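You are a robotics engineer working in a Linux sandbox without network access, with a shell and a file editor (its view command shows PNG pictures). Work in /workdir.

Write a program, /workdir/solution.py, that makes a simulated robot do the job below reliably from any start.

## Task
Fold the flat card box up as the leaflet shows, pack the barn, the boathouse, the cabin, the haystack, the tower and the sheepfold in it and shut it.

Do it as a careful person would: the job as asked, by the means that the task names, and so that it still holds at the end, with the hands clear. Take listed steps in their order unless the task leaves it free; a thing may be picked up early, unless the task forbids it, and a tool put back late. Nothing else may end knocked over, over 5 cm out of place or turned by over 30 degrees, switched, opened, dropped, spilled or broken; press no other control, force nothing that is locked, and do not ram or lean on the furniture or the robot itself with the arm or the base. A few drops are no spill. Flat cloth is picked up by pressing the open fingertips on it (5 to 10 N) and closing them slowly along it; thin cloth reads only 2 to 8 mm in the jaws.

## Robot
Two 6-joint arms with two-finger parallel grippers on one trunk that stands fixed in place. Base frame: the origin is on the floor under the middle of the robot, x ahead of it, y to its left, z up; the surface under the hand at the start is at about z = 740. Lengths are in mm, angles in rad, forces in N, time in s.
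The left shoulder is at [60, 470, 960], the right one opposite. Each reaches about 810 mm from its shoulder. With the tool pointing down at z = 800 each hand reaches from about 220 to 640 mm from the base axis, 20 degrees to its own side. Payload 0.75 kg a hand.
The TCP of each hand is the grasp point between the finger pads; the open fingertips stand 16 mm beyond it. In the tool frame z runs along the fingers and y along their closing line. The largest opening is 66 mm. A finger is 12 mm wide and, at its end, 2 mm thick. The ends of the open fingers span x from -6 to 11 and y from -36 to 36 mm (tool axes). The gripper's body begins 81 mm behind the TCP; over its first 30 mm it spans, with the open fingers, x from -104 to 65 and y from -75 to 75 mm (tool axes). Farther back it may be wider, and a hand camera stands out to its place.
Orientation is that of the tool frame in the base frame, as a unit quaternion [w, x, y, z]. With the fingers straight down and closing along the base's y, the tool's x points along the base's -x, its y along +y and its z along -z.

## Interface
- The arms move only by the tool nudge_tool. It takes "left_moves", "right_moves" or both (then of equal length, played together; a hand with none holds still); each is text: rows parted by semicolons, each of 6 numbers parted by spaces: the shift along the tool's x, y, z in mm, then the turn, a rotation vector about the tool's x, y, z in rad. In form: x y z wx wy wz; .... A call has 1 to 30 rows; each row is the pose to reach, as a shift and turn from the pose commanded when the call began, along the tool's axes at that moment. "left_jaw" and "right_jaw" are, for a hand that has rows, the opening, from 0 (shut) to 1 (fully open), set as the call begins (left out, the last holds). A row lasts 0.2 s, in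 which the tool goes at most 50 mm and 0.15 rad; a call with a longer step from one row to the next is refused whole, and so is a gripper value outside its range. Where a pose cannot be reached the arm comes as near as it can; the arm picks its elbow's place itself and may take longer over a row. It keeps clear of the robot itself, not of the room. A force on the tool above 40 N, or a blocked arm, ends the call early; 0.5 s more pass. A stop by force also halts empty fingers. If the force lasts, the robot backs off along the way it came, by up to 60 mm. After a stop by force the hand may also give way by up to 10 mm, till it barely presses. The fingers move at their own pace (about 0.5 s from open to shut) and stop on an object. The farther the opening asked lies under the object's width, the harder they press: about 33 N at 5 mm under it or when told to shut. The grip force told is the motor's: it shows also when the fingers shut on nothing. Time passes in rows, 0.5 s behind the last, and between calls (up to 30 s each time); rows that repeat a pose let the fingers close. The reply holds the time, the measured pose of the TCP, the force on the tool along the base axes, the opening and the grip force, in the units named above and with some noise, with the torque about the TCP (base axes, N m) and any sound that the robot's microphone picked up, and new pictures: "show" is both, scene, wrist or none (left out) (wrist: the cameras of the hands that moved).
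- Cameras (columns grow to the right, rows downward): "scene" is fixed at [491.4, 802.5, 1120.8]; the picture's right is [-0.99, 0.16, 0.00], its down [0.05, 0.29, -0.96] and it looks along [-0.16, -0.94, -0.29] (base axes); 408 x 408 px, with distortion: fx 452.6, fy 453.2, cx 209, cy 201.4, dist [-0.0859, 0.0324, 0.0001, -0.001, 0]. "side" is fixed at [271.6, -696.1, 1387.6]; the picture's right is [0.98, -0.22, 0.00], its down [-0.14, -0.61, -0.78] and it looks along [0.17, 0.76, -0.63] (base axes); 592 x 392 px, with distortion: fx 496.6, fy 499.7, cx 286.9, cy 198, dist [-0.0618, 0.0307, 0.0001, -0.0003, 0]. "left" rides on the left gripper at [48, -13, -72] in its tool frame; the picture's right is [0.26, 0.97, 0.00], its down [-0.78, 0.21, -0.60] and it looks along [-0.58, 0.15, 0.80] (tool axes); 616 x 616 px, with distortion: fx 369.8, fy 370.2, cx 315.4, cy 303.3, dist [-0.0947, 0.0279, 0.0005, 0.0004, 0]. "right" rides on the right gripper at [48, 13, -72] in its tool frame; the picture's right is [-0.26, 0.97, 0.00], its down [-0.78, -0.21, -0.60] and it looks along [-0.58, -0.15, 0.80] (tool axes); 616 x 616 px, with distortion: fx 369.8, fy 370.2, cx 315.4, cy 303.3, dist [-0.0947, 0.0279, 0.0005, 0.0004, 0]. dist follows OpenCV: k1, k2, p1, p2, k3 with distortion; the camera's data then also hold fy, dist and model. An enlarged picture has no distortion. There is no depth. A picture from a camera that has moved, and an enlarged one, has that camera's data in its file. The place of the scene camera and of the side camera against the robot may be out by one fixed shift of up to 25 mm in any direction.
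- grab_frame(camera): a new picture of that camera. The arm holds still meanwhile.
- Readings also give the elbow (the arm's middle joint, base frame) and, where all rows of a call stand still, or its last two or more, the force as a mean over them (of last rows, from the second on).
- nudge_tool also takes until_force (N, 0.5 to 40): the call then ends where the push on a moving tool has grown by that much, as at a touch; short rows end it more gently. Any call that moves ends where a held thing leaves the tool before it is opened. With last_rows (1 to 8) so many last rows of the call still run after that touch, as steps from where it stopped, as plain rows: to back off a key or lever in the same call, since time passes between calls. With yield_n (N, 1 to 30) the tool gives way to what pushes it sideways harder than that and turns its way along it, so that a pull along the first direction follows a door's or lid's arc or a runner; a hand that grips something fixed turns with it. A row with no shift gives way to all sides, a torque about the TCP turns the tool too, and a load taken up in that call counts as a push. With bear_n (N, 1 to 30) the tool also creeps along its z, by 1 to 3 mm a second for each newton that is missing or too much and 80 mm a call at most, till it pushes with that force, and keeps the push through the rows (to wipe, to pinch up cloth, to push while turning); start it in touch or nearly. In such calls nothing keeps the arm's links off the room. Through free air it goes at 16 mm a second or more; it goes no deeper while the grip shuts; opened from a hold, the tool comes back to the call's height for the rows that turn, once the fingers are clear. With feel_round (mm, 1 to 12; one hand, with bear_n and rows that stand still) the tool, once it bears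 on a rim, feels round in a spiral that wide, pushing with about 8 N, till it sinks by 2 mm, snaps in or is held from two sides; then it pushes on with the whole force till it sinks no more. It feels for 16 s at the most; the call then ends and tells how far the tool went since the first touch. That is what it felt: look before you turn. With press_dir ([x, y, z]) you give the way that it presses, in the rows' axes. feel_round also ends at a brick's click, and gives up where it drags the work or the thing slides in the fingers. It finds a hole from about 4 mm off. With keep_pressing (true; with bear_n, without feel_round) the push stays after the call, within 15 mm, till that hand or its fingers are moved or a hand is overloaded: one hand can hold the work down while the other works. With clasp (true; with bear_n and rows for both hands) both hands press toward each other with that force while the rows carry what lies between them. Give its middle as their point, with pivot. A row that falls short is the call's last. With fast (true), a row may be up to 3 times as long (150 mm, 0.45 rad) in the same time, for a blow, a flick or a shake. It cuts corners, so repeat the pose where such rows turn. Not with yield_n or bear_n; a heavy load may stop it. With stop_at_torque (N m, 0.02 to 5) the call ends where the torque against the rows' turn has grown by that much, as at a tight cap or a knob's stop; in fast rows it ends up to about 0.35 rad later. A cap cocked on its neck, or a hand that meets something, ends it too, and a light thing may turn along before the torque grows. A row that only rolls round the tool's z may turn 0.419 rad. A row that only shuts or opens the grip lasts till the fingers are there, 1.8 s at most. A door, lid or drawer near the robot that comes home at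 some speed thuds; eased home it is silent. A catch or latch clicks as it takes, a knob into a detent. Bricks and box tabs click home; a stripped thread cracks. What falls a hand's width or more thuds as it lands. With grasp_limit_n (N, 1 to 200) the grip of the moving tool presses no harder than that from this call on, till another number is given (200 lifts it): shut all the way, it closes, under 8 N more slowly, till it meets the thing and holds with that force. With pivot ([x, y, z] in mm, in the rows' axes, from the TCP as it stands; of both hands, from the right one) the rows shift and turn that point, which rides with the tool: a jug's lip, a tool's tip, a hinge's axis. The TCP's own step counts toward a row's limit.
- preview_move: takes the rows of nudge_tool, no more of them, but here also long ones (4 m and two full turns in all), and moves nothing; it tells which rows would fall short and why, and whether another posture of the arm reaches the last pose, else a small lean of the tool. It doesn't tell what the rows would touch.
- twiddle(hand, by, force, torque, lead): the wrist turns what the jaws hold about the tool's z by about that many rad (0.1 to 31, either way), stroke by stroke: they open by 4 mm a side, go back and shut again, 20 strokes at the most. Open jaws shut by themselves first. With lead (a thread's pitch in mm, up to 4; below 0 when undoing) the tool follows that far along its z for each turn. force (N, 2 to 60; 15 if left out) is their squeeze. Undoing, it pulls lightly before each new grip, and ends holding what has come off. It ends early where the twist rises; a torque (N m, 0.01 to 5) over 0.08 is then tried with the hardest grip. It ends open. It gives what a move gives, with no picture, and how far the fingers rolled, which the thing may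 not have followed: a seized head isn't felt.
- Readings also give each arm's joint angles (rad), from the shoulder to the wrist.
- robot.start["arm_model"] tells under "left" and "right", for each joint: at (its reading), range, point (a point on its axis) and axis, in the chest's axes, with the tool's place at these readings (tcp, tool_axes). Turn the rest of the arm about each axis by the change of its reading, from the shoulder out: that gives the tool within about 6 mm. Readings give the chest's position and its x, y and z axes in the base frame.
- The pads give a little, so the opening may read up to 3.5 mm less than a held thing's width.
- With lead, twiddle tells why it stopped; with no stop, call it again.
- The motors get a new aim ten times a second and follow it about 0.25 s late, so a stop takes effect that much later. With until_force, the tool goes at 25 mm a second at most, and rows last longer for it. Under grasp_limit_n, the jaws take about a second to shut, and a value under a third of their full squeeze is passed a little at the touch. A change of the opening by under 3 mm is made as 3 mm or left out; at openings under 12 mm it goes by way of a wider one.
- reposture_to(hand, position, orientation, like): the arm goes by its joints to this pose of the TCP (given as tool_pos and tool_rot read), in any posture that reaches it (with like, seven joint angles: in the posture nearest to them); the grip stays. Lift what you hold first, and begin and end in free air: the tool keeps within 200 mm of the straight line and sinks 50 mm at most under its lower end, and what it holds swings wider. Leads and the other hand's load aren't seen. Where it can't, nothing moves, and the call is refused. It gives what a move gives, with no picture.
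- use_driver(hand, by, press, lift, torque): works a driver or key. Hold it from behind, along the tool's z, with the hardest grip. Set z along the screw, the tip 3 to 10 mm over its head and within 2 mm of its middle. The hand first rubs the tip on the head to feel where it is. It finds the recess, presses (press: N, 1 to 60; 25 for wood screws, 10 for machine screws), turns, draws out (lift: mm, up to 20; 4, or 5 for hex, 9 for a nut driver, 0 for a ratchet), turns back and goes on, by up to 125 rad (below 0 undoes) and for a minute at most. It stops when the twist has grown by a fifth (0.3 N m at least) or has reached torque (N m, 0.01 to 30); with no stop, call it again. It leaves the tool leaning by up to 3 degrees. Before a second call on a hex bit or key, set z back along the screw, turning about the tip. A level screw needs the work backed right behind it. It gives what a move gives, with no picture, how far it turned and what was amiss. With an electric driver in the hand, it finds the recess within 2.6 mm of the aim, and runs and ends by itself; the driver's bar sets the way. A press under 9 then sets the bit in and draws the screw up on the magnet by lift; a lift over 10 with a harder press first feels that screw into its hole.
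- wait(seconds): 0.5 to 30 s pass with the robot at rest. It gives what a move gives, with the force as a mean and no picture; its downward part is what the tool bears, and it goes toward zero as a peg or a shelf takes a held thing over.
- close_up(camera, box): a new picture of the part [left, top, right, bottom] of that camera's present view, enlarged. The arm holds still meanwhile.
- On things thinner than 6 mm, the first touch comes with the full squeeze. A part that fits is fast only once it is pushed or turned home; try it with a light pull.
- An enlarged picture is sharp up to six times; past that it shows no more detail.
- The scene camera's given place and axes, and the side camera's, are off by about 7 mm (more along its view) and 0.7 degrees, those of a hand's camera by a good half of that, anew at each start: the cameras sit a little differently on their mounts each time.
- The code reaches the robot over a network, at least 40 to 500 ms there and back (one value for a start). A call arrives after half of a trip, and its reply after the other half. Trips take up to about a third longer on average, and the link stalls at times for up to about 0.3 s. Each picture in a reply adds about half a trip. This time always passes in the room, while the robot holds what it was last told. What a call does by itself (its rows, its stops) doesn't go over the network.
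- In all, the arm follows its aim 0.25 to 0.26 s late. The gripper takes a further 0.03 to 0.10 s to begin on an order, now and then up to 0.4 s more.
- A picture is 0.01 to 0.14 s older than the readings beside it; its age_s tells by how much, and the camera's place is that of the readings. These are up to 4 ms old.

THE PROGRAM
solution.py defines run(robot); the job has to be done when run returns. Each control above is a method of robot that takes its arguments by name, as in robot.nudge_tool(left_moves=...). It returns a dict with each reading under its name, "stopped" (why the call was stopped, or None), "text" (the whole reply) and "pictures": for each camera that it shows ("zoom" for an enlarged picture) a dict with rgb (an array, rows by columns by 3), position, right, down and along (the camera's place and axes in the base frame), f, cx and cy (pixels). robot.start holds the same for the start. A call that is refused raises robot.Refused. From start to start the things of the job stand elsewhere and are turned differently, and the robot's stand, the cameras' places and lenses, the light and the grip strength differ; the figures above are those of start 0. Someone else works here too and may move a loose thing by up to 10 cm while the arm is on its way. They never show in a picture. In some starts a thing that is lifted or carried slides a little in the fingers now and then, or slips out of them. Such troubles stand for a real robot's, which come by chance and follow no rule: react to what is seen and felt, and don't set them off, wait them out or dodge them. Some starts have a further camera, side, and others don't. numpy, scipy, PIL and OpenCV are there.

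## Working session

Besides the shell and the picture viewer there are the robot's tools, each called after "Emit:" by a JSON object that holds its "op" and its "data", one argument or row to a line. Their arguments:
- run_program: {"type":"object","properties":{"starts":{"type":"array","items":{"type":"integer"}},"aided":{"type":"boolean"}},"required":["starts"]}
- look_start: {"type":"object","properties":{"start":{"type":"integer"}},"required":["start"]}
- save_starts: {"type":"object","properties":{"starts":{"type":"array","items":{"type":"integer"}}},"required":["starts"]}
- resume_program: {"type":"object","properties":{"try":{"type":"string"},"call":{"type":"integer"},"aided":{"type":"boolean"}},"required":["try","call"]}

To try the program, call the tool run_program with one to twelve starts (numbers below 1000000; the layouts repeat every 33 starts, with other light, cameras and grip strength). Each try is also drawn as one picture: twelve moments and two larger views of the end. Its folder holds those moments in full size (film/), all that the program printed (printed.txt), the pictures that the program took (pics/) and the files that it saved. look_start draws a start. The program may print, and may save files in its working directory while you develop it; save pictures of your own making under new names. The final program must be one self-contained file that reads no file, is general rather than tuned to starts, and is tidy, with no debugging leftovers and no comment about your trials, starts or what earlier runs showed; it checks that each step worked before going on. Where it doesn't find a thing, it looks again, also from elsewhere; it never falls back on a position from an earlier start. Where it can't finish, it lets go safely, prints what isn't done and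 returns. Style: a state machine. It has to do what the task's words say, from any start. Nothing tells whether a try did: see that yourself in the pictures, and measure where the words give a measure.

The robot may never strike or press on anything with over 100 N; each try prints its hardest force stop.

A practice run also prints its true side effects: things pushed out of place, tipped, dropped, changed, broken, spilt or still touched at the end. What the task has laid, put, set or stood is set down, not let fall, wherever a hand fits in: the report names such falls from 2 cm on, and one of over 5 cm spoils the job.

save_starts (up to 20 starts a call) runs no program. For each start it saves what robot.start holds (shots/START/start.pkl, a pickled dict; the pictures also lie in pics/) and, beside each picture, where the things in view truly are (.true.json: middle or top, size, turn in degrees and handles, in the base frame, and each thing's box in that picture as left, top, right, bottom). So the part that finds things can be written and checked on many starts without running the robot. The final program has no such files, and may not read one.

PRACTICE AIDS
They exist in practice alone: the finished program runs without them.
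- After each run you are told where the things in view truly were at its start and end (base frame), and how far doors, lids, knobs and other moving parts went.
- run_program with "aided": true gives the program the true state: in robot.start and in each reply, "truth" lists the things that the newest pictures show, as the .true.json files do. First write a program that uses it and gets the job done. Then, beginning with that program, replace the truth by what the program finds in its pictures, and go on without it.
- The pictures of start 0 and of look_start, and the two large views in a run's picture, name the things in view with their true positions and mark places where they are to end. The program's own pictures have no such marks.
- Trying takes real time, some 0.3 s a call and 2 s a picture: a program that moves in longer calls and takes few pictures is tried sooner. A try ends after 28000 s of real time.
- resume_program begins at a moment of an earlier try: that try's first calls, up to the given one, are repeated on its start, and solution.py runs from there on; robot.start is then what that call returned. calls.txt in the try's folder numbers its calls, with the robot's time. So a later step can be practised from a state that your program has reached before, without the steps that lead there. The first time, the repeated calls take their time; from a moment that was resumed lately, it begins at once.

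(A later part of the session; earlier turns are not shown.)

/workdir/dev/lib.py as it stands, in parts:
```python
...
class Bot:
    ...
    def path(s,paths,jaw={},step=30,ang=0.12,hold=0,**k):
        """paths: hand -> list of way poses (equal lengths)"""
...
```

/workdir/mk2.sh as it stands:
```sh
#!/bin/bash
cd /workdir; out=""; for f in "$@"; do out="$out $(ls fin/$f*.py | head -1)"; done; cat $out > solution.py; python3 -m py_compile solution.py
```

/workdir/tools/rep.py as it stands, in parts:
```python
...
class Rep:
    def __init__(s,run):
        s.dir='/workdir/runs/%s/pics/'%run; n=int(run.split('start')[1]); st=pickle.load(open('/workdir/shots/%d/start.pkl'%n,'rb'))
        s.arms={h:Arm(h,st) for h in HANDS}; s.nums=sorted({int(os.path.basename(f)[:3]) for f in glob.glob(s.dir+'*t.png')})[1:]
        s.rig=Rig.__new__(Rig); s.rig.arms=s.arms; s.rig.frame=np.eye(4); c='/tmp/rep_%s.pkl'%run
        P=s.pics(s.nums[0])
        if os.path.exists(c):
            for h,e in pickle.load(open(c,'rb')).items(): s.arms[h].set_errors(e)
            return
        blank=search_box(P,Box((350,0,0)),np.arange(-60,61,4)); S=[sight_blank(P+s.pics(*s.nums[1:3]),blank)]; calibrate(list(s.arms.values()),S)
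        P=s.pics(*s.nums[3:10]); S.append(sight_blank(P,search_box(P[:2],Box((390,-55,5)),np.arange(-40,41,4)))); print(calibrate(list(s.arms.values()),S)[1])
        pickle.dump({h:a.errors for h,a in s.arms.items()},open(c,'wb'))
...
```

```bash
cd /workdir && sed -i 's/search_box(P,Box((350,0,0)),np.arange(-60,61,4))/search_box(P,[Box((350,0,0))],np.arange(-60,61,4),360)/; s/search_box(P\[:2\],Box((390,-55,5)),np.arange(-40,41,4))/search_box(P[:2],[Box((390,-55,5))],np.arange(-40,41,4),360)/' tools/rep.py && rm -f /tmp/rep_*.pkl && ls shots | tr '\n' ' ' && ls runs | tail -20 && time python3 -c "
import sys; sys.path.insert(0,'tools')
from rep import *
R=Rep('074_start105')
"; python3 tools/lint.py
```

```text
0 1 10 105 11 12 13 14 15 16 17 18 19 2 20 21 22 23 24 25 26 27 28 29 3 30 31 32 33 34 35 36 37 38 39 4 5 6 7 8 9 072_start87
072_start88
072_start93
073_start67
073_start69
073_start79
073_start81
073_start95
073_start96
074_start105
074_start107
074_start113
074_start118
074_start119
074_start122
076_start105
076_start24
076_start26
076_start32
077_start26
[7, 7]
unused local raise_front_wall box
unused def run
unused local found by
unused def drop_in_carry
unused def run
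unused local run t0
unused global RESUME
undefined {'JOB', 'SPY'}
2184 lines; >120: 24  >130: [(2082, 153), (2083, 286), (2095, 181), (2101, 167), (2106, 301), (2109, 133), (2122, 418), (2124, 187), (2126, 185), (2128, 155), (2136, 141), (2137, 161), (2139, 138), (2140, 267), (2153, 194), (2159, 252), (2160, 173), (2161, 444), (2170, 365), (2179, 159)]
real	0m3.140s
user	0m3.152s
sys	0m0.124s
```

```bash
cd /workdir && ./mk2.sh a_ b_ c_ d_ e_ f_ h_ && python3 tools/lint.py && timeout 500 python3 tools/dry3.py 073_start79 0.9 | tail -8; nproc; free -g; df -h /workdir | tail -1
```

```text
unused local raise_front_wall box
unused def run
undefined set()
2075 lines; >120: 0  >130: []
The box is folded, packed and shut.
pick place pick place pick place pick place pick place pick place pick shut make_room shut shut 145
{'cabin': array([-45.,  31.]), 'sheepfold': array([ 45., -23.]), 'barn': array([47., 30.]), 'haystack': array([-43., -22.]), 'boathouse': array([-0., 30.]), 'tower': array([ -2., -22.])}
2
               total        used        free      shared  buff/cache   available
Mem:               3           0           3           0           0           3
Swap:              0           0           0
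/dev/vda        252G  5.6G   76G   7% /
```

```bash
cd /workdir && cat fin/f_things.py
```

```text
# ------------------------------------------------------------------------- the things to pack

# Sizes, and colours as (warm, green, light) against the table.  A thing's place is (x, y, yaw) in the base frame.
Thing = namedtuple("Thing", "length width height eaves colours")
THINGS = {
    "barn": Thing(38, 24, 24, 14, [(1.15, -0.3, -0.9), (0.9, -0.24, -1.4)]),
    "boathouse": Thing(34, 22, 24, 14, [(-0.66, -0.04, -0.6), (-0.4, -0.04, -1.1)]),
    "cabin": Thing(28, 20, 22, 13, [(0.05, 0.35, -0.55), (0.15, 0.27, -1.0)]),
    "haystack": Thing(28, 28, 24, 14, [(1.05, 0.37, 0.1), (1.15, 0.33, -0.6)]),
    "tower": Thing(30, 24, 22, 22, [(-0.02, -0.06, -0.8), (0.1, -0.06, -1.5)]),
    "sheepfold": Thing(34, 24, 17, 17, [(0.14, 0.01, -0.4), (0.26, 0.01, -0.9), (0.42, -0.04, -1.3)]),
}
BACKGROUNDS = {
    "table": [(0, 0, 0), (0, 0, -0.3)],
    "card": [(0.42, 0.04, 0.1), (0.55, 0.05, -0.3), (0.68, 0.05, -0.8)],
    "paper": [(0.06, 0, 0.4)],
}
FOLD_WALL = 4
PATCH = 42          # half the side of the patch of table in which a thing is matched


def corners_of(name):
    length, width, height, eaves, _ = THINGS[name]
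    if length == width:
        return np.array([length / 2 * in_xy(a) + z * Z for a in range(0, 360, 30) for z in (0, eaves)] + [height * Z])
    return np.array([(x * length / 2, y * width / 2, z) for x in (-1, 1)
                     for y, z in ((-1, 0), (1, 0), (-1, eaves), (1, eaves), (0, height))])


def templates(name, yaw, eye):
    """Masks of where a thing's colour shows and where not, on the plane through its middle, as seen from an eye.

    For the sheepfold, masks of its pale rim and of its dark hollow follow.
    """
    def mask(corners):
        corners = corners @ turn(Z, yaw).T - THINGS[name].height / 2 * Z
        cast = eye + (corners - eye) * eye[2] / (eye[2] - corners[:, 2:])
        hull = cv2.convexHull(np.int32(16 * (cast[:, :2] + PATCH)))
        return cv2.fillConvexPoly(np.zeros((2 * PATCH + 1,) * 2, np.float32), hull, 1, shift=4)

    corners = corners_of(name)
    inside = mask(corners)
    pairs = [(inside, cv2.dilate(inside, np.ones((11, 11))) - inside)]
    if name == "sheepfold":
        top = corners[corners[:, 2] > 0]
        hollow = mask(top - FOLD_WALL * np.sign(top) * (1, 1, 0))
        pairs.append((mask(top) - hollow, hollow))
    return pairs


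def likenesses(picture):
    """For each thing and background, how much each pixel has its colour (0 to 1).

    The sheepfold's stones are in part as grey as the table, but rough; the tower's foot is as red as the barn.
    """
    grey = (np.abs(picture.warm) < 0.06) & (np.abs(picture.green) < 0.03) & (picture.clear > 0)
    level = np.percentile(picture.light[grey if grey.any() else ...], 40)
    scale = np.float32([1, 3, 0.55])
    pixels = cv2.GaussianBlur(np.dstack([picture.warm, picture.green, picture.light - level]), (0, 0), 1) * scale
    colours = {**{name: thing.colours for name, thing in THINGS.items()}, **BACKGROUNDS}
    near = {name: sum(1 / (0.003 + np.sum((pixels - np.float32(c) * scale) ** 2, axis=2)) ** 2 for c in shades)
            for name, shades in colours.items()}
    total = sum(near.values())
    shares = {name: (value / total).astype(np.float32) for name, value in near.items()}
    variance = cv2.blur(picture.light ** 2, (9, 9)) - cv2.blur(picture.light, (9, 9)) ** 2
    rough = shares["sheepfold"] * np.clip(variance / 0.06 ** 2, 0, 1) * picture.clear
    filled = cv2.morphologyEx(rough, cv2.MORPH_CLOSE, cv2.getStructuringElement(cv2.MORPH_ELLIPSE, (19, 19)))
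    shares["sheepfold"] = filled * (shares["sheepfold"] + shares["table"])
    shares["tower"] += 0.5 * shares["barn"]
    shares["table"] = cv2.blur(shares["table"], (5, 5))
    shares["paper"] = cv2.morphologyEx(shares["paper"], cv2.MORPH_CLOSE, np.ones((45, 45)))
    shares["pale"] = np.clip(0.5 + 2 * (picture.light - cv2.GaussianBlur(picture.light, (0, 0), 12)), 0, 1)
    return {name: share.astype(np.float16) for name, share in shares.items()}


class Survey:
    """What some pictures show of the table round the box and of the box's floor."""

    def __init__(self, box):
        self.box, self.pictures, self.shares = box, [], []
        self.xs, self.ys = np.arange(220, 860, 4.0), np.arange(-480, 440, 4.0)
        self.views = []

    def add(self, pictures):
        for picture in pictures:
            self.pictures.append(picture)
            self.shares.append(likenesses(picture))
            self.views.append(self.view(picture, grid(self.xs, self.ys, TABLE_Z + 11)))
        return self

    def view(self, picture, points):
        """Pixels of a grid of points, and weights that grow with nearness and are 0 where a point is hidden."""
        eye = picture.camera()[:3, 3]
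        pixels, distance = picture.project(points), np.linalg.norm(points - eye, axis=2)
        unhidden = self.box.depths(eye, points.reshape(-1, 3)).reshape(distance.shape) > distance
        weights = sample(picture.clear, pixels) * unhidden * (eye[2] - TABLE_Z) * 300 / distance ** 2
        return pixels, weights.astype(np.float32)

    def spots(self, name):
        """Where the thing's colour forms a spot of about its size, the likeliest first."""
        total = weight = 0
        for shares, (pixels, weights) in zip(self.shares, self.views):
            like = sample(shares[name], pixels) * (weights > 0)
            weights = cv2.blur(weights, (5, 5))
            total = total + weights * (cv2.blur(like, (5, 5)) - cv2.blur(like, (17, 17)))
            weight = weight + weights
        scores = (total / (weight + 0.3)).astype(np.float32)
        rows, columns = np.nonzero((scores >= cv2.dilate(scores, np.ones((9, 9)))) & (scores > 0.1))
        return [vec(self.xs[columns[i]], self.ys[rows[i]]) for i in np.argsort(-scores[rows, columns])[:5]]

    def match(self, name, near, yaws=range(0, 180, 6)):
        """The place near a point where the thing's looks fit best, and how well (0 to 1)."""
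        thing, leeway = THINGS[name], 14
        middle = vec(*near[:2], TABLE_Z + CARD * self.box.holds(near) + thing.height / 2)
        steps = np.arange(-PATCH - leeway, PATCH + leeway + 1)
        patches = []
        for picture, shares in zip(self.pictures, self.shares):
            pixels, weights = self.view(picture, middle + grid(steps, steps, 0))
            if weights[PATCH:-PATCH, PATCH:-PATCH].any():
                likes = [sample(shares[cue], pixels) * weights for cue in (name, "pale")]
                patches.append((picture.camera()[:3, 3] - middle, likes, weights))
        best = (None, 0)
        for yaw in (yaws if thing.length > thing.width else yaws[:1]) if patches else []:
            sums = sum(np.array([[cv2.matchTemplate(image, shape / shape.sum(), cv2.TM_CCORR)
                                  for shape in shapes for image in (like, weights)]
                                 for like, shapes in zip(likes, templates(name, yaw, eye))])
                       for eye, likes, weights in patches)
            within = sums[:, 0] / (np.maximum(sums[:, 1], 0.8 * sums[:, 1].max()) + 0.05)
            contrasts = within - (sums[:, 2] + 0.05) / (sums[:, 3] + 0.05)
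            _, quality, _, cell = cv2.minMaxLoc(np.maximum(contrasts.mean(axis=0), 0.85 * contrasts[0]))
            if quality > best[1]:
                best = vec(*(middle[:2] + cell - leeway), yaw), quality
        return best

    def find(self):
        """The places of the things that show; of two that claim one place, the better fit has it."""
        fits = [(*self.match(name, spot), name) for name in THINGS for spot in self.spots(name)]
        places = {}
        for place, quality, name in sorted(fits, key=lambda fit: -fit[1]):
            if quality > 0.36 and name not in places and all(
                    np.linalg.norm((place - other)[:2]) > 15 for other in places.values()):
                places[name] = place
        return places

    def furniture(self, places):
        """Points of space taken by what stands round about, from the ground that no picture shows bare.

        Leaflets lean away from the robot; all else counts as upright.
        On the left the table ends, so only paper counts there.
        """
        def votes(images, points):
            pixels = [p.project(points) for p in self.pictures]
            return sum((sample(p.clear, at) > 0.5) & (sample(image, at) > 0.7)
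                       for p, image, at in zip(self.pictures, images, pixels))

        def solid(mask):
            return cv2.morphologyEx(np.uint8(mask), cv2.MORPH_OPEN, np.ones((3, 3)))

        ground = grid(self.xs[::2], self.ys[::2], TABLE_Z + 8)
        shown = votes([p.clear for p in self.pictures], ground)
        bare, paper = (votes([shares[name] for shares in self.shares], ground) for name in ("table", "paper"))
        covered = (shown > 1) & (bare == 0)
        for place in places.values():
            covered &= np.linalg.norm(ground[..., :2] - place[:2], axis=2) > 26
        leaning = cv2.morphologyEx(solid(covered & (paper >= shown / 2)), cv2.MORPH_CLOSE, np.ones((5, 5)))
        on_the_right = ground[..., 1] < self.box.place[1] - 120
        upright = solid(covered & on_the_right & (cv2.dilate(leaning, np.ones((7, 7))) == 0))
        layers = []
        for height in range(0, 200, 10):
            layers.append(ground[(leaning > 0) | (upright > 0) & (height < 110)] + height * Z)
            leaning = np.roll(leaning, 1, axis=1) * (np.arange(leaning.shape[1]) > 0)
        return np.vstack(layers)


# ------------------------------------------------------------------------------------- packing
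# All poses here are in the base frame.  Costs weigh what makes a grasp unsure against how close it comes to things.

GRIP_POINT = vec(2.5, 0, 10)
SLOTS = np.array([(x, y) for x in (-44, 0, 44) for y in (-22, 30)])

# The hand as balls (x, y, z, radius, the room they want), in the tool frame; the finger is the one at +y, shut.
FINGER_BALLS = np.array([(x, 1 + 0.24 * min(s, 52), 16 - s, 1 + 0.24 * min(s, 52), 2.5 + 0.1 * s)
                         for s in (1, 5, 10, 16, 24, 34, 48, 68) for x in np.linspace(-2.5 - 0.2 * s, 6 + 0.04 * s, 4)])
BODY_BALLS = np.array([(x, y, -88, 18, 10) for x in (-18, 8) for y in np.linspace(-61, 61, 6)]
                      + [(46, y, -82, 20, 10) for y in (-5, 5)] + [(0, 0, z, 40, 10) for z in (-125, -160, -200)]
                      + [(x, y, -112, 24, 10) for x in (-55, -78, -98) for y in (-8, 8)])

Grasp = namedtuple("Grasp", "cost name hand pose opening tilt")


def hull_points(name):
    corners = corners_of(name)
    return np.vstack([share * corners + (1 - share) * corner for corner in corners for share in (0.25, 0.5, 1)])


def approach(there):
    return [there @ shift(0, 0, -back) for back in (0, 10, 20, 45, 80)]


def cheapest(options, rest_of_cost, limit=np.inf):
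    """The option (cost, ...) that is cheapest with the rest of its cost, which is only worked out where it matters."""
    best = (limit, None)
    for cost, *option in sorted(options, key=lambda option: option[0]):
        if cost >= best[0]:
            break
        best = min(best, (cost + rest_of_cost(best[0] - cost, *option), option), key=lambda pair: pair[0])
    return best


class Planner:
    """Plans how one thing is picked up and set down, with all else in the way."""

    def __init__(self, rig, box, furniture, places, name):
        self.rig, self.box, self.name, self.place = rig, box, name, places[name]
        self.others = [place for other, place in places.items() if other != name]
        things = [apply(shift(0, 0, CARD * box.holds(place)) @ on_table(*place), hull_points(other))
                  for other, place in places.items() if other != name]
        self.obstacles = cKDTree(np.vstack([box.walls(), furniture, *things]))

    def cost(self, hand, poses, opening, limit=np.inf, load=np.zeros((0, 5))):
        """The cost of the worst of some poses: 25 where a ball touches; at the limit the rest is left out."""
        arm = self.rig.arms[hand]
        finger = FINGER_BALLS + (0, opening / 2, 0, 0, 0)
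        balls = np.vstack([finger, finger * (1, -1, 1, 1, 1), load, BODY_BALLS])
        radii, wanted = np.vstack([balls[:, 3:], [(35, 10)] * 4]).T
        worst = 0
        for goal in poses:
            q, room = arm.reach(goal)
            if room < 5 or worst >= limit:
                return np.inf
            elbow, wrist = arm.chain(q + arm.offset)[2][2:4]
            centres = np.vstack([apply(goal, balls[:, :3]), np.linspace(wrist, elbow, 7)[1:5]])
            stand = np.hypot(np.maximum(centres[:, 0] - 180, 0), np.maximum(centres[:, 2] - 833, 0))
            distance = np.minimum(self.obstacles.query(centres, distance_upper_bound=55)[0] - 1.5, stand)
            distance = np.minimum(distance, np.where(wanted >= 10, centres[:, 2] - TABLE_Z, np.inf))
            closeness = np.clip(1 - (distance - radii) / wanted, 0, 4).max()
            worst = max(worst, 25 * closeness ** 2 + 0.2 * max(0, 25 - room) + 8 * (q[4] < 0.2))
        return worst

    def grasp(self):
        """The best grasp: across or along the thing, tilted about the closing line, and skewed or rolled if it must be.

        None where all are too risky; a thing that is in the box already is worth less of a risk.
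        """
        thing, (x, y, yaw) = THINGS[self.name], self.place
        if thing.length > thing.width:
            ways = [(yaw + across + skew, size + 0.3 * abs(skew), 0.02 * skew ** 2 + 2 * (across % 180 == 0))
                    for across, size in zip((0, 90, 180, 270), (thing.length, thing.width) * 2)
                    for skew in (0, -13, 13, -25, 25)]
        else:
            ways = [(heading, thing.width, 0) for heading in range(0, 360, 15)]

        def pose_of(heading, tilt, roll):
            rot = tool(-Z, in_xy(heading + 90)) @ turn(Y, tilt) @ turn(X, roll)
            height = 3 + 6 * cos(tilt) + 5 * sin(abs(tilt)) + 20 * sin(abs(roll)) + CARD * self.box.holds(self.place)
            return pose(rot, vec(x, y, TABLE_Z + height) - rot @ GRIP_POINT)

        def rest_of_cost(limit, hand, opening, size, *angles):
            there = pose_of(*angles)
            poses = approach(there) + [shift(0, 0, up) @ there for up in (30, 70)]
            return max(self.cost(hand, poses, opening, limit), self.cost(hand, [there], size, limit))

        options = [(cost + 0.004 * tilt ** 2 + 0.04 * roll ** 2 + 4 * (play < 12) + (hand == "left"),
                    hand, size + play, size - 4, heading, tilt, roll)
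                   for hand in HANDS for heading, size, cost in ways for play in (16, 9)
                   for tilt in range(-48, 49, 8) for roll in (0, -12, 12)]
        cost, option = cheapest(options, rest_of_cost, 45 if self.box.holds(self.place) else 70)
        return option and Grasp(cost, self.name, option[0], pose_of(*option[3:]), option[1], option[4])

    def load(self, grasp):
        """The held thing as balls in the tool frame."""
        length, width, height, *_ = THINGS[self.name]
        middles = [((length - width) / 2 * end, 0, height / 2) for end in (-1, 1)]
        return np.array([(*p, width / 2 + 1, 6) for p in apply(inverse(grasp.pose) @ on_table(*self.place), middles)])

    def set_down(self, grasp):
        """The tool pose that stands the held thing on a free spot of the box's floor.

        The corners are filled first, which leaves the roomy middle for the awkward grasps.
        """
        corners = apply(inverse(grasp.pose) @ on_table(*self.place), corners_of(self.name))
        load, opening = self.load(grasp), self.rig.arms[grasp.hand].width + 10

        def pose_of(spot, heading, untilt):
            rot = turn(Z, heading) @ grasp.pose[:3, :3] @ turn(Y, untilt)
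            turned = corners @ rot.T
            return pose(rot, vec(*(spot - turned.mean(axis=0))[:2], TABLE_Z + CARD + 0.5 - turned[:, 2].min()))

        def rest_of_cost(limit, *option):
            poses = [shift(0, 0, up) @ pose_of(*option) for up in (0, 25, 70)]
            return self.cost(grasp.hand, poses, opening, limit, load)

        spots = [(0.5 * np.linalg.norm(SLOTS - spot[:2], axis=1).min() + 0.15 * (44 - abs(spot[0])),
                  apply(self.box.frame(), spot))
                 for spot in grid(np.linspace(-44, 44, 9), np.linspace(-22, 30, 5), 0).reshape(-1, 3)]
        options = [(cost + 0.015 * untilt ** 2 + 0.01 * abs(heading), spot, heading, untilt)
                   for cost, spot in spots if all(np.linalg.norm((spot - other)[:2]) > 30 for other in self.others)
                   for heading in range(-180, 180, 15)
                   for untilt in range(-24, 25, 8) if abs(grasp.tilt + untilt) <= 40]
        cost, option = cheapest(options, rest_of_cost)
        if not option:
            raise Trouble(f"there is no room for the {self.name}")
        return pose_of(*option)

    def carry(self, grasp, end):
        """The lowest free way from where the hand is to above the end pose; it may swerve round the open lid."""
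        rig, hand = self.rig, grasp.hand
        start = rig.aim(hand)

        def way(height, swerve):
            first = rig.within_reach(hand, shift(0, 0, max(0, (grasp.pose - start)[2, 3] + height)) @ start)
            last = rig.within_reach(hand, shift(0, 0, height) @ end)
            middle = rig.within_reach(hand, shift(*swerve * in_xy(-55)) @ rig.route(hand, first, last, 2)[0])
            return [first] + rig.route(hand, first, middle, 8) + rig.route(hand, middle, last, 8)

        def rest_of_cost(limit, *option):
            return self.cost(hand, way(*option), rig.arms[hand].width, limit, self.load(grasp))

        option = cheapest([(0.1 * height + 0.01 * swerve, height, swerve)
                           for height in (66, 90, 120, 160, 200) for swerve in (0, 40, 80, 120)], rest_of_cost)[1]
        return way(*option or (200, 0))


PARKED = {"left": pose(tool(lean(15, -25), -X), (280, 250, 1010)),
          "right": pose(tool(lean(15, 30), -X), (280, -300, 990))}


def hover(rig, grasp):
    """Park the other hand and bring the jaws before the thing, where their camera sees it."""
    before = grasp.pose @ shift(0, 0, -80)
    for hand in HANDS:
        rig.rise(hand, TABLE_Z + 200)
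    rig.travel({**PARKED, grasp.hand: shift(0, 0, TABLE_Z + 220 - before[2, 3]) @ before}, {grasp.hand: grasp.opening})
    rig.move(grasp.hand, before, step=30, rest=1)


def close_on(rig, grasp):
    """Tells whether the jaws hold something."""
    rig.move(grasp.hand, grasp.pose @ shift(0, 0, -20), grasp.pose, step=10, rest=1)
    rig.move(grasp.hand, grasp.pose, jaw=0, rest=5, grasp_limit_n=18)
    return rig.arms[grasp.hand].width > 10


def release(rig, hand, there):
    """Lower the held thing till the tool is at a pose, and leave it there; tells whether it was held till then."""
    rig.move(hand, shift(0, 0, 15) @ there)
    rig.move(hand, there, step=5, rest=1)
    width = rig.arms[hand].width
    rig.move(hand, rig.aim(hand), jaw=width + 10, rest=3, grasp_limit_n=200)
    rig.move(hand, shift(0, 0, 25) @ there, shift(0, 0, 70) @ there, step=12)
    return width > 10
```

```bash
cd /workdir && cp solution.py final/v2.py
```

```text
(no output)
```

Emit:
{"op": "run_program", "data": {
  "starts": [136,137,142,154,158,163]
}}

```text
start 136: the program ran to its end; ended at 971 s after 441 calls; force stops 0; side effects: none; picture: runs/078_start136/film.png
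truly, at the start (base frame, mm): flat card box middle [279.0, -96.0, 741.0], turned -22.0 degrees; barn middle [543.0, -32.0, 752.0], turned 10.0 degrees; flat card box inside top [280.0, -94.0, 743.0], turned -22.0 degrees; boathouse middle [554.0, -161.0, 752.0], turned -46.0 degrees; cabin middle [443.0, -277.0, 751.0], turned 166.0 degrees; haystack middle [563.0, 61.0, 752.0], turned 23.0 degrees; tower middle [453.0, -177.0, 751.0], turned 70.0 degrees; sheepfold middle [481.0, -98.0, 748.0], turned 173.0 degrees; flat card box right front ear middle [338.0, -231.0, 741.0], turned to -0.0 degrees (shut 90.0, open 0.0); flat card box back wall middle [318.0, -2.0, 741.0], turned to -0.0 degrees (shut 90.0, open 0.0); flat card box lid middle [355.0, 86.0, 741.0], turned to 0.0 degrees (shut 90.0, open 0.0); flat card box right lid wing middle [444.0, 53.0, 741.0], turned to 0.0 degrees (shut 90.0, open 0.0); flat card box right back ear middle [416.0, -43.0, 741.0], turned to 0.0 degrees (shut 90.0, open 0.0); flat card box right side middle [377.0, -136.0, 741.0], turned to -0.0 degrees (shut 90.0, open 0.0); green lead middle [323.0, -408.0, 742.0]; flat card box left lid wing middle [267.0, 126.0, 741.0], turned to 0.0 degrees (shut 90.0, open 0.0)
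truly, at the end (base frame, mm): flat card box middle [335.0, -86.0, 741.0], turned -1.0 degrees; barn middle [336.0, -109.0, 755.0], turned -64.0 degrees; flat card box inside top [335.0, -84.0, 743.0], turned -1.0 degrees; boathouse middle [288.0, -57.0, 755.0], turned 49.0 degrees; haystack middle [332.0, -52.0, 755.0], turned 39.0 degrees; tower middle [375.0, -60.0, 754.0], turned 120.0 degrees; sheepfold middle [377.0, -110.0, 751.0], turned 154.0 degrees; flat card box wall top middle [334.0, -159.0, 790.0], turned to 92.9 degrees (shut 90.0, open 0.0); flat card box lid flap middle [334.0, -151.0, 770.0], turned to 86.8 degrees (shut 90.0, open 0.0); flat card box front wall middle [334.0, -163.0, 766.0], turned to 89.4 degrees (shut 90.0, open 0.0); flat card box inner wall middle [334.0, -155.0, 766.0], turned to 86.3 degrees (shut 90.0, open 0.0); flat card box left front ear middle [282.0, -159.0, 766.0], turned to 89.6 degrees (shut 90.0, open 0.0); flat card box lid middle [335.0, -79.0, 790.0], turned to 92.8 degrees (shut 90.0, open 0.0); flat card box right front ear middle [386.0, -160.0, 766.0], turned to 89.6 degrees (shut 90.0, open 0.0); flat card box left lid wing middle [259.0, -81.0, 771.0], turned to 94.1 degrees (shut 90.0, open 0.0); flat card box left side middle [253.0, -85.0, 766.0], turned to 90.0 degrees (shut 90.0, open 0.0)
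truly, parts that move: flat card box right front ear turns from 90 (shut) to 0 (open) degrees: -0 at the start, -77.4 to 145.9 on the way, 89.6 at the end; flat card box back wall turns from 90 (shut) to 0 (open) degrees: -0 at the start, -0.7 to 90.5 on the way, 87.4 at the end; flat card box lid turns from 90 (shut) to 0 (open) degrees: 0 at the start, -3.6 to 92.8 on the way, 92.8 at the end; flat card box right lid wing turns from 90 (shut) to 0 (open) degrees: 0 at the start, 0 to 159.6 on the way, 92.2 at the end; flat card box right back ear turns from 90 (shut) to 0 (open) degrees: 0 at the start, -77.4 to 153.8 on the way, 89.4 at the end; flat card box right side turns from 90 (shut) to 0 (open) degrees: -0 at the start, -0 to 160.5 on the way, 90.1 at the end; flat card box left lid wing turns from 90 (shut) to 0 (open) degrees: 0 at the start, -0.4 to 161.6 on the way, 94.1 at the end; flat card box front wall turns from 90 (shut) to 0 (open) degrees: -0 at the start, -0.3 to 90.6 on the way, 89.4 at the end
The box is folded, packed and shut.

start 137: the program ran to its end; ended at 980 s after 444 calls; force stops 0; side effects: none; picture: runs/078_start137/film.png
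truly, at the start (base frame, mm): flat card box middle [289.0, 57.0, 741.0], turned -14.0 degrees; barn middle [567.0, 186.0, 752.0], turned -27.0 degrees; flat card box inside top [289.0, 59.0, 743.0], turned -14.0 degrees; boathouse middle [483.0, 28.0, 752.0], turned 84.0 degrees; cabin middle [457.0, -118.0, 751.0], turned 7.0 degrees; haystack middle [560.0, -152.0, 752.0], turned 29.0 degrees; tower middle [496.0, 86.0, 751.0], turned 39.0 degrees; sheepfold middle [551.0, -78.0, 748.0], turned 91.0 degrees; flat card box right front ear middle [368.0, -67.0, 741.0], turned to -0.0 degrees (shut 90.0, open 0.0); flat card box inner wall middle [252.0, -95.0, 741.0], turned to 0.0 degrees (shut 90.0, open 0.0); flat card box wall top middle [258.0, -68.0, 741.0], turned to -0.0 degrees (shut 90.0, open 0.0); flat card box back wall middle [312.0, 156.0, 741.0], turned to -0.0 degrees (shut 90.0, open 0.0); flat card box front wall middle [265.0, -41.0, 741.0], turned to -0.0 degrees (shut 90.0, open 0.0); flat card box right back ear middle [415.0, 131.0, 741.0], turned to 0.0 degrees (shut 90.0, open 0.0); flat card box right side middle [392.0, 33.0, 741.0], turned to -0.0 degrees (shut 90.0, open 0.0); flat card box lid middle [335.0, 249.0, 741.0], turned to 0.0 degrees (shut 90.0, open 0.0)
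truly, at the end (base frame, mm): flat card box middle [341.0, -49.0, 741.0], turned 1.0 degrees; barn middle [384.0, -17.0, 755.0], turned 17.0 degrees; flat card box inside top [341.0, -48.0, 743.0], turned 1.0 degrees; boathouse middle [340.0, -69.0, 755.0], turned 77.0 degrees; cabin middle [297.0, -73.0, 754.0], turned 14.0 degrees; haystack middle [385.0, -72.0, 755.0], turned 15.0 degrees; tower middle [340.0, -15.0, 754.0], turned 56.0 degrees; sheepfold middle [295.0, -20.0, 751.0], turned 150.0 degrees; flat card box wall top middle [342.0, -123.0, 790.0], turned to 92.9 degrees (shut 90.0, open 0.0); flat card box lid flap middle [342.0, -114.0, 769.0], turned to 86.5 degrees (shut 90.0, open 0.0); flat card box front wall middle [342.0, -126.0, 766.0], turned to 89.4 degrees (shut 90.0, open 0.0); flat card box inner wall middle [342.0, -119.0, 766.0], turned to 86.3 degrees (shut 90.0, open 0.0); flat card box left front ear middle [290.0, -123.0, 766.0], turned to 89.6 degrees (shut 90.0, open 0.0); flat card box lid middle [341.0, -42.0, 790.0], turned to 93.2 degrees (shut 90.0, open 0.0); flat card box right front ear middle [394.0, -122.0, 766.0], turned to 89.6 degrees (shut 90.0, open 0.0); flat card box back wall middle [340.0, 28.0, 766.0], turned to 87.5 degrees (shut 90.0, open 0.0)
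truly, parts that move: flat card box right front ear turns from 90 (shut) to 0 (open) degrees: -0 at the start, -76.4 to 147.8 on the way, 89.6 at the end; flat card box inner wall turns from 90 (shut) to 0 (open) degrees: 0 at the start, 0 to 109.8 on the way, 86.3 at the end; flat card box wall top turns from 90 (shut) to 0 (open) degrees: -0 at the start, -0 to 98 on the way, 92.9 at the end; flat card box back wall turns from 90 (shut) to 0 (open) degrees: -0 at the start, -1 to 90.6 on the way, 87.5 at the end; flat card box front wall turns from 90 (shut) to 0 (open) degrees: -0 at the start, -0.6 to 90.5 on the way, 89.4 at the end; flat card box right back ear turns from 90 (shut) to 0 (open) degrees: 0 at the start, -76.4 to 154.6 on the way, 89.5 at the end; flat card box right side turns from 90 (shut) to 0 (open) degrees: -0 at the start, -0 to 160.2 on the way, 90.4 at the end; flat card box lid turns from 90 (shut) to 0 (open) degrees: 0 at the start, -4.5 to 93.2 on the way, 93.2 at the end
The box is folded, packed and shut.

start 142: the program ran to its end; ended at 1008 s after 435 calls; force stops 0; side effects: none; picture: runs/078_start142/film.png
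truly, at the start (base frame, mm): flat card box middle [289.0, -104.0, 741.0], turned 7.0 degrees; barn middle [498.0, -20.0, 752.0], turned 123.0 degrees; flat card box inside top [288.0, -102.0, 743.0], turned 7.0 degrees; boathouse middle [498.0, 120.0, 752.0], turned -165.0 degrees; cabin middle [588.0, 161.0, 751.0], turned -147.0 degrees; haystack middle [475.0, -213.0, 752.0], turned -106.0 degrees; tower middle [553.0, -17.0, 751.0], turned -146.0 degrees; sheepfold middle [571.0, -169.0, 748.0], turned -26.0 degrees; flat card box right front ear middle [407.0, -192.0, 741.0], turned to -0.0 degrees (shut 90.0, open 0.0); flat card box inner wall middle [309.0, -259.0, 741.0], turned to 0.0 degrees (shut 90.0, open 0.0); flat card box wall top middle [305.0, -232.0, 741.0], turned to -0.0 degrees (shut 90.0, open 0.0); flat card box front wall middle [302.0, -204.0, 741.0], turned to -0.0 degrees (shut 90.0, open 0.0); flat card box right lid wing middle [358.0, 107.0, 741.0], turned to 0.0 degrees (shut 90.0, open 0.0); flat card box right back ear middle [381.0, 10.0, 741.0], turned to 0.0 degrees (shut 90.0, open 0.0); flat card box lid middle [263.0, 92.0, 741.0], turned to 0.0 degrees (shut 90.0, open 0.0); flat card box right side middle [394.0, -90.0, 741.0], turned to -0.0 degrees (shut 90.0, open 0.0)
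truly, at the end (base frame, mm): flat card box middle [341.0, -78.0, 741.0], turned -1.0 degrees; barn middle [340.0, -52.0, 755.0], turned 128.0 degrees; flat card box inside top [341.0, -76.0, 743.0], turned -1.0 degrees; boathouse middle [296.0, -45.0, 755.0], turned 152.0 degrees; cabin middle [300.0, -98.0, 754.0], turned 139.0 degrees; haystack middle [386.0, -49.0, 755.0], turned -168.0 degrees; tower middle [339.0, -102.0, 754.0], turned 178.0 degrees; sheepfold middle [385.0, -102.0, 751.0], turned -27.0 degrees; flat card box wall top middle [339.0, -151.0, 790.0], turned to 92.8 degrees (shut 90.0, open 0.0); flat card box lid flap middle [339.0, -143.0, 769.0], turned to 86.6 degrees (shut 90.0, open 0.0); flat card box front wall middle [339.0, -155.0, 766.0], turned to 89.4 degrees (shut 90.0, open 0.0); flat card box left front ear middle [287.0, -150.0, 766.0], turned to 89.6 degrees (shut 90.0, open 0.0); flat card box inner wall middle [339.0, -148.0, 766.0], turned to 86.4 degrees (shut 90.0, open 0.0); flat card box lid middle [341.0, -71.0, 790.0], turned to 93.1 degrees (shut 90.0, open 0.0); flat card box right front ear middle [391.0, -152.0, 766.0], turned to 89.6 degrees (shut 90.0, open 0.0); flat card box back wall middle [342.0, 0.0, 766.0], turned to 87.5 degrees (shut 90.0, open 0.0)
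truly, parts that move: flat card box right front ear turns from 90 (shut) to 0 (open) degrees: -0 at the start, -78.3 to 147.5 on the way, 89.6 at the end; flat card box inner wall turns from 90 (shut) to 0 (open) degrees: 0 at the start, 0 to 110.3 on the way, 86.4 at the end; flat card box wall top turns from 90 (shut) to 0 (open) degrees: -0 at the start, -0 to 98.4 on the way, 92.8 at the end; flat card box front wall turns from 90 (shut) to 0 (open) degrees: -0 at the start, -0.3 to 90.6 on the way, 89.4 at the end; flat card box right lid wing turns from 90 (shut) to 0 (open) degrees: 0 at the start, 0 to 161.4 on the way, 95.5 at the end; flat card box right back ear turns from 90 (shut) to 0 (open) degrees: 0 at the start, -78.3 to 153.6 on the way, 89.4 at the end; flat card box lid turns from 90 (shut) to 0 (open) degrees: 0 at the start, -5.6 to 93.1 on the way, 93.1 at the end; flat card box right side turns from 90 (shut) to 0 (open) degrees: -0 at the start, -0 to 160.8 on the way, 90 at the end
The box is folded, packed and shut.

start 154: the program ran to its end; ended at 1091 s after 443 calls; force stops 1, the hardest at 40 N; side effects: none; picture: runs/078_start154/film.png
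truly, at the start (base frame, mm): flat card box middle [297.0, 130.0, 741.0], turned -21.0 degrees; barn middle [516.0, 185.0, 752.0], turned 75.0 degrees; flat card box inside top [298.0, 132.0, 743.0], turned -21.0 degrees; boathouse middle [483.0, -44.0, 752.0], turned 34.0 degrees; cabin middle [587.0, -135.0, 751.0], turned -50.0 degrees; haystack middle [587.0, 309.0, 752.0], turned -116.0 degrees; tower middle [545.0, -211.0, 751.0], turned 129.0 degrees; sheepfold middle [514.0, 36.0, 748.0], turned 126.0 degrees; flat card box right back ear middle [432.0, 186.0, 741.0], turned to 0.0 degrees (shut 90.0, open 0.0); flat card box back wall middle [333.0, 225.0, 741.0], turned to -0.0 degrees (shut 90.0, open 0.0); flat card box right lid wing middle [458.0, 283.0, 741.0], turned to 0.0 degrees (shut 90.0, open 0.0); flat card box lid middle [368.0, 314.0, 741.0], turned to -0.0 degrees (shut 90.0, open 0.0); flat card box right side middle [396.0, 92.0, 741.0], turned to -0.0 degrees (shut 90.0, open 0.0); flat card box left back ear middle [234.0, 262.0, 741.0], turned to 0.0 degrees (shut 90.0, open 0.0); flat card box left lid wing middle [279.0, 351.0, 741.0], turned to 0.0 degrees (shut 90.0, open 0.0); flat card box lid flap middle [400.0, 400.0, 741.0], turned to -0.0 degrees (shut 90.0, open 0.0)
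truly, at the end (base frame, mm): flat card box middle [354.0, -58.0, 741.0], turned -1.0 degrees; barn middle [309.0, -25.0, 755.0], turned -32.0 degrees; flat card box inside top [354.0, -57.0, 743.0], turned -1.0 degrees; boathouse middle [352.0, -29.0, 755.0], turned 65.0 degrees; cabin middle [313.0, -80.0, 754.0], turned 117.0 degrees; haystack middle [400.0, -25.0, 755.0], turned 168.0 degrees; tower middle [399.0, -80.0, 754.0], turned 130.0 degrees; sheepfold middle [355.0, -79.0, 751.0], turned 159.0 degrees; flat card box wall top middle [353.0, -132.0, 791.0], turned to 89.4 degrees (shut 90.0, open 0.0); flat card box lid flap middle [353.0, -124.0, 770.0], turned to 86.9 degrees (shut 90.0, open 0.0); flat card box front wall middle [353.0, -135.0, 766.0], turned to 89.4 degrees (shut 90.0, open 0.0); flat card box inner wall middle [353.0, -128.0, 766.0], turned to 89.8 degrees (shut 90.0, open 0.0); flat card box left front ear middle [301.0, -131.0, 766.0], turned to 89.6 degrees (shut 90.0, open 0.0); flat card box lid middle [354.0, -51.0, 790.0], turned to 92.7 degrees (shut 90.0, open 0.0); flat card box right front ear middle [405.0, -133.0, 766.0], turned to 89.6 degrees (shut 90.0, open 0.0); flat card box left lid wing middle [277.0, -53.0, 772.0], turned to 91.2 degrees (shut 90.0, open 0.0)
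truly, parts that move: flat card box right back ear turns from 90 (shut) to 0 (open) degrees: 0 at the start, -78 to 153.2 on the way, 89.4 at the end; flat card box back wall turns from 90 (shut) to 0 (open) degrees: -0 at the start, -0.5 to 90.5 on the way, 87.4 at the end; flat card box right lid wing turns from 90 (shut) to 0 (open) degrees: 0 at the start, 0 to 162.2 on the way, 95.1 at the end; flat card box lid turns from 90 (shut) to 0 (open) degrees: -0 at the start, -1.7 to 92.8 on the way, 92.7 at the end; flat card box right side turns from 90 (shut) to 0 (open) degrees: -0 at the start, -0 to 160.7 on the way, 89.9 at the end; flat card box left back ear turns from 90 (shut) to 0 (open) degrees: 0 at the start, -71.1 to 158.5 on the way, 89.4 at the end; flat card box left lid wing turns from 90 (shut) to 0 (open) degrees: 0 at the start, 0 to 159.2 on the way, 91.2 at the end; flat card box lid flap turns from 90 (shut) to 0 (open) degrees: -0 at the start, -8.9 to 110.8 on the way, 86.9 at the end
The box is folded, packed and shut.

start 158: the program ran to its end; ended at 1160 s after 433 calls; force stops 0; side effects: none; picture: runs/078_start158/film.png
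truly, at the start (base frame, mm): flat card box middle [336.0, 44.0, 741.0], turned 3.0 degrees; barn middle [550.0, 62.0, 752.0], turned -115.0 degrees; flat card box inside top [336.0, 46.0, 743.0], turned 3.0 degrees; boathouse middle [574.0, -102.0, 752.0], turned 168.0 degrees; cabin middle [509.0, -174.0, 751.0], turned 125.0 degrees; haystack middle [509.0, 195.0, 752.0], turned 69.0 degrees; tower middle [564.0, 128.0, 751.0], turned -169.0 degrees; sheepfold middle [559.0, -30.0, 748.0], turned -80.0 degrees; flat card box inner wall middle [345.0, -112.0, 741.0], turned to 0.0 degrees (shut 90.0, open 0.0); flat card box wall top middle [344.0, -85.0, 741.0], turned to -0.0 degrees (shut 90.0, open 0.0); flat card box front wall middle [342.0, -57.0, 741.0], turned to -0.0 degrees (shut 90.0, open 0.0); green lead middle [323.0, -308.0, 742.0]; flat card box lid middle [325.0, 241.0, 741.0], turned to 0.0 degrees (shut 90.0, open 0.0); flat card box right front ear middle [448.0, -52.0, 741.0], turned to -0.0 degrees (shut 90.0, open 0.0); flat card box right lid wing middle [420.0, 250.0, 741.0], turned to 0.0 degrees (shut 90.0, open 0.0); flat card box back wall middle [330.0, 145.0, 741.0], turned to -0.0 degrees (shut 90.0, open 0.0)
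truly, at the end (base frame, mm): flat card box middle [341.0, -58.0, 741.0], turned -1.0 degrees; barn middle [339.0, -79.0, 755.0], turned -129.0 degrees; flat card box inside top [341.0, -56.0, 743.0], turned -1.0 degrees; boathouse middle [298.0, -78.0, 755.0], turned 48.0 degrees; cabin middle [384.0, -81.0, 754.0], turned 154.0 degrees; haystack middle [295.0, -25.0, 755.0], turned 128.0 degrees; tower middle [381.0, -27.0, 754.0], turned -170.0 degrees; sheepfold middle [341.0, -29.0, 751.0], turned -125.0 degrees; flat card box wall top middle [340.0, -131.0, 790.0], turned to 92.9 degrees (shut 90.0, open 0.0); flat card box lid flap middle [340.0, -123.0, 770.0], turned to 86.9 degrees (shut 90.0, open 0.0); flat card box front wall middle [340.0, -135.0, 766.0], turned to 89.4 degrees (shut 90.0, open 0.0); flat card box inner wall middle [340.0, -127.0, 766.0], turned to 86.3 degrees (shut 90.0, open 0.0); flat card box left front ear middle [288.0, -131.0, 766.0], turned to 89.6 degrees (shut 90.0, open 0.0); flat card box lid middle [341.0, -51.0, 790.0], turned to 92.8 degrees (shut 90.0, open 0.0); flat card box right front ear middle [392.0, -132.0, 766.0], turned to 89.6 degrees (shut 90.0, open 0.0); flat card box left lid wing middle [264.0, -53.0, 771.0], turned to 90.5 degrees (shut 90.0, open 0.0)
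truly, parts that move: flat card box inner wall turns from 90 (shut) to 0 (open) degrees: 0 at the start, 0 to 109.6 on the way, 86.3 at the end; flat card box wall top turns from 90 (shut) to 0 (open) degrees: -0 at the start, -0 to 98.3 on the way, 92.9 at the end; flat card box front wall turns from 90 (shut) to 0 (open) degrees: -0 at the start, -0.4 to 90.5 on the way, 89.4 at the end; flat card box lid turns from 90 (shut) to 0 (open) degrees: 0 at the start, -5.7 to 92.8 on the way, 92.8 at the end; flat card box right front ear turns from 90 (shut) to 0 (open) degrees: -0 at the start, -78.9 to 145.4 on the way, 89.6 at the end; flat card box right lid wing turns from 90 (shut) to 0 (open) degrees: 0 at the start, 0 to 159.6 on the way, 93.8 at the end; flat card box back wall turns from 90 (shut) to 0 (open) degrees: -0 at the start, -0.9 to 90.5 on the way, 87.5 at the end; flat card box left back ear turns from 90 (shut) to 0 (open) degrees: 0 at the start, -75 to 159.6 on the way, 89.4 at the end
The box is folded, packed and shut.

start 163: the program ran to its end; ended at 1718 s after 646 calls; force stops 1, the hardest at 40 N; side effects: post pen is still touched; picture: runs/078_start163/film.png
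truly, at the start (base frame, mm): flat card box middle [326.0, 25.0, 741.0], turned 21.0 degrees; barn middle [531.0, 36.0, 752.0], turned -59.0 degrees; flat card box inside top [326.0, 27.0, 743.0], turned 21.0 degrees; boathouse middle [588.0, -58.0, 752.0], turned -177.0 degrees; cabin middle [464.0, -194.0, 751.0], turned 154.0 degrees; haystack middle [590.0, 100.0, 752.0], turned 171.0 degrees; tower middle [482.0, 128.0, 751.0], turned 116.0 degrees; sheepfold middle [479.0, -334.0, 748.0], turned 86.0 degrees; flat card box back wall middle [289.0, 119.0, 741.0], turned to -0.0 degrees (shut 90.0, open 0.0); flat card box left back ear middle [191.0, 80.0, 741.0], turned to 0.0 degrees (shut 90.0, open 0.0); flat card box left front ear middle [265.0, -109.0, 741.0], turned to -0.0 degrees (shut 90.0, open 0.0); flat card box inner wall middle [384.0, -121.0, 741.0], turned to -0.0 degrees (shut 90.0, open 0.0); flat card box wall top middle [374.0, -95.0, 741.0], turned to -0.0 degrees (shut 90.0, open 0.0); flat card box left side middle [227.0, -14.0, 741.0], turned to -0.0 degrees (shut 90.0, open 0.0); flat card box front wall middle [363.0, -69.0, 741.0], turned to -0.0 degrees (shut 90.0, open 0.0); flat card box lid middle [254.0, 209.0, 741.0], turned to -0.0 degrees (shut 90.0, open 0.0)
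truly, at the end (base frame, mm): flat card box middle [346.0, -61.0, 741.0], turned -1.0 degrees; barn middle [299.0, -31.0, 755.0], turned 14.0 degrees; flat card box inside top [346.0, -60.0, 743.0], turned -1.0 degrees; boathouse middle [627.0, -15.0, 752.0], turned 137.0 degrees; cabin middle [390.0, -84.0, 754.0], turned 156.0 degrees; haystack middle [387.0, -28.0, 755.0], turned -126.0 degrees; tower middle [301.0, -81.0, 754.0], turned 164.0 degrees; sheepfold middle [532.0, -267.0, 1005.0], turned -92.0 degrees; flat card box lid flap middle [351.0, 160.0, 883.0], turned to 59.6 degrees (shut 90.0, open 0.0); flat card box left lid wing middle [273.0, 101.0, 835.0], turned to 93.8 degrees (shut 90.0, open 0.0); flat card box lid middle [349.0, 108.0, 818.0], turned to -0.2 degrees (shut 90.0, open 0.0); flat card box right lid wing middle [424.0, 97.0, 835.0], turned to 95.6 degrees (shut 90.0, open 0.0); flat card box back wall middle [348.0, 34.0, 757.0], turned to 39.6 degrees (shut 90.0, open 0.0); flat card box right front ear middle [396.0, -136.0, 766.0], turned to 89.6 degrees (shut 90.0, open 0.0); flat card box left back ear middle [293.0, 12.0, 766.0], turned to 93.0 degrees (shut 90.0, open 0.0); flat card box wall top middle [344.0, -135.0, 790.0], turned to 92.7 degrees (shut 90.0, open 0.0)
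truly, parts that move: flat card box back wall turns from 90 (shut) to 0 (open) degrees: -0 at the start, -0.1 to 40.2 on the way, 39.6 at the end; flat card box left back ear turns from 90 (shut) to 0 (open) degrees: 0 at the start, -73.1 to 158.3 on the way, 93 at the end; flat card box left front ear turns from 90 (shut) to 0 (open) degrees: -0 at the start, -73.1 to 146 on the way, 89.6 at the end; flat card box inner wall turns from 90 (shut) to 0 (open) degrees: -0 at the start, -0 to 110 on the way, 86.4 at the end; flat card box wall top turns from 90 (shut) to 0 (open) degrees: -0 at the start, -0 to 98.3 on the way, 92.7 at the end; flat card box left side turns from 90 (shut) to 0 (open) degrees: -0 at the start, -0 to 159.2 on the way, 90 at the end; flat card box front wall turns from 90 (shut) to 0 (open) degrees: -0 at the start, -0.5 to 90.5 on the way, 89.4 at the end; flat card box lid turns from 90 (shut) to 0 (open) degrees: -0 at the start, -4.1 to 5.3 on the way, -0.2 at the end
pick: the right hand met something
Not done: finding the things, picking them up, packing them, shutting the lid
Not packed: boathouse, sheepfold
```

View /workdir/runs/078_start163/film.png

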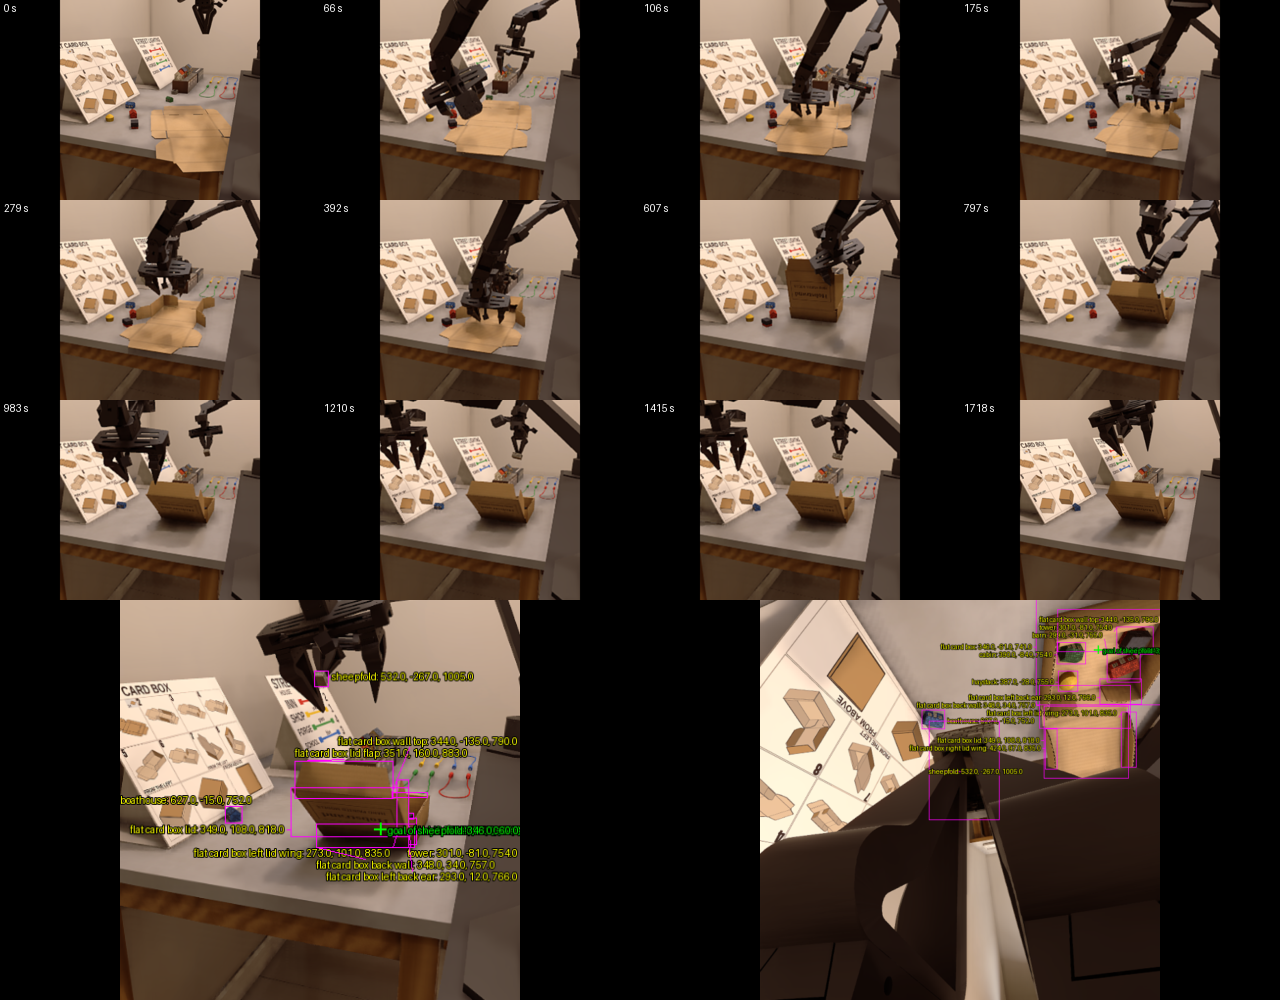

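```bash
cd /workdir; ls runs/078_start163; cat runs/078_start163/printed.txt; wc -l runs/078_start163/calls.txt; sed -n '330,646p' runs/078_start163/calls.txt | cut -c1-110 | head -40
```

```text
calls.txt
film
film.png
pics
printed.txt
solution.py
pick: the right hand met something
Not done: finding the things, picking them up, packing them, shutting the lid
Not packed: boathouse, sheepfold
646 runs/078_start163/calls.txt
330 763.0 s nudge_tool
331 763.8 s nudge_tool
332 765.6 s nudge_tool
333 766.4 s nudge_tool
334 768.6 s nudge_tool
335 769.4 s nudge_tool
336 773.5 s nudge_tool
337 775.3 s nudge_tool
338 776.1 s nudge_tool
339 779.2 s nudge_tool
340 781.6 s nudge_tool
341 786.5 s nudge_tool
342 787.3 s nudge_tool
343 788.6 s nudge_tool
344 789.7 s nudge_tool
345 790.9 s nudge_tool
346 797.1 s nudge_tool
347 799.1 s nudge_tool
348 799.9 s nudge_tool
349 801.3 s nudge_tool
350 802.1 s nudge_tool
351 802.9 s nudge_tool
352 805.2 s nudge_tool
353 806.1 s nudge_tool
354 809.0 s nudge_tool
355 809.8 s nudge_tool
356 812.7 s nudge_tool
357 813.5 s nudge_tool
358 817.2 s nudge_tool
359 818.0 s nudge_tool
360 822.0 s nudge_tool
361 822.9 s nudge_tool
362 837.2 s nudge_tool
363 838.1 s nudge_tool
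364 840.7 s nudge_tool
365 841.5 s nudge_tool
366 844.2 s nudge_tool
367 845.2 s nudge_tool
368 862.0 s nudge_tool
369 862.8 s nudge_tool
```

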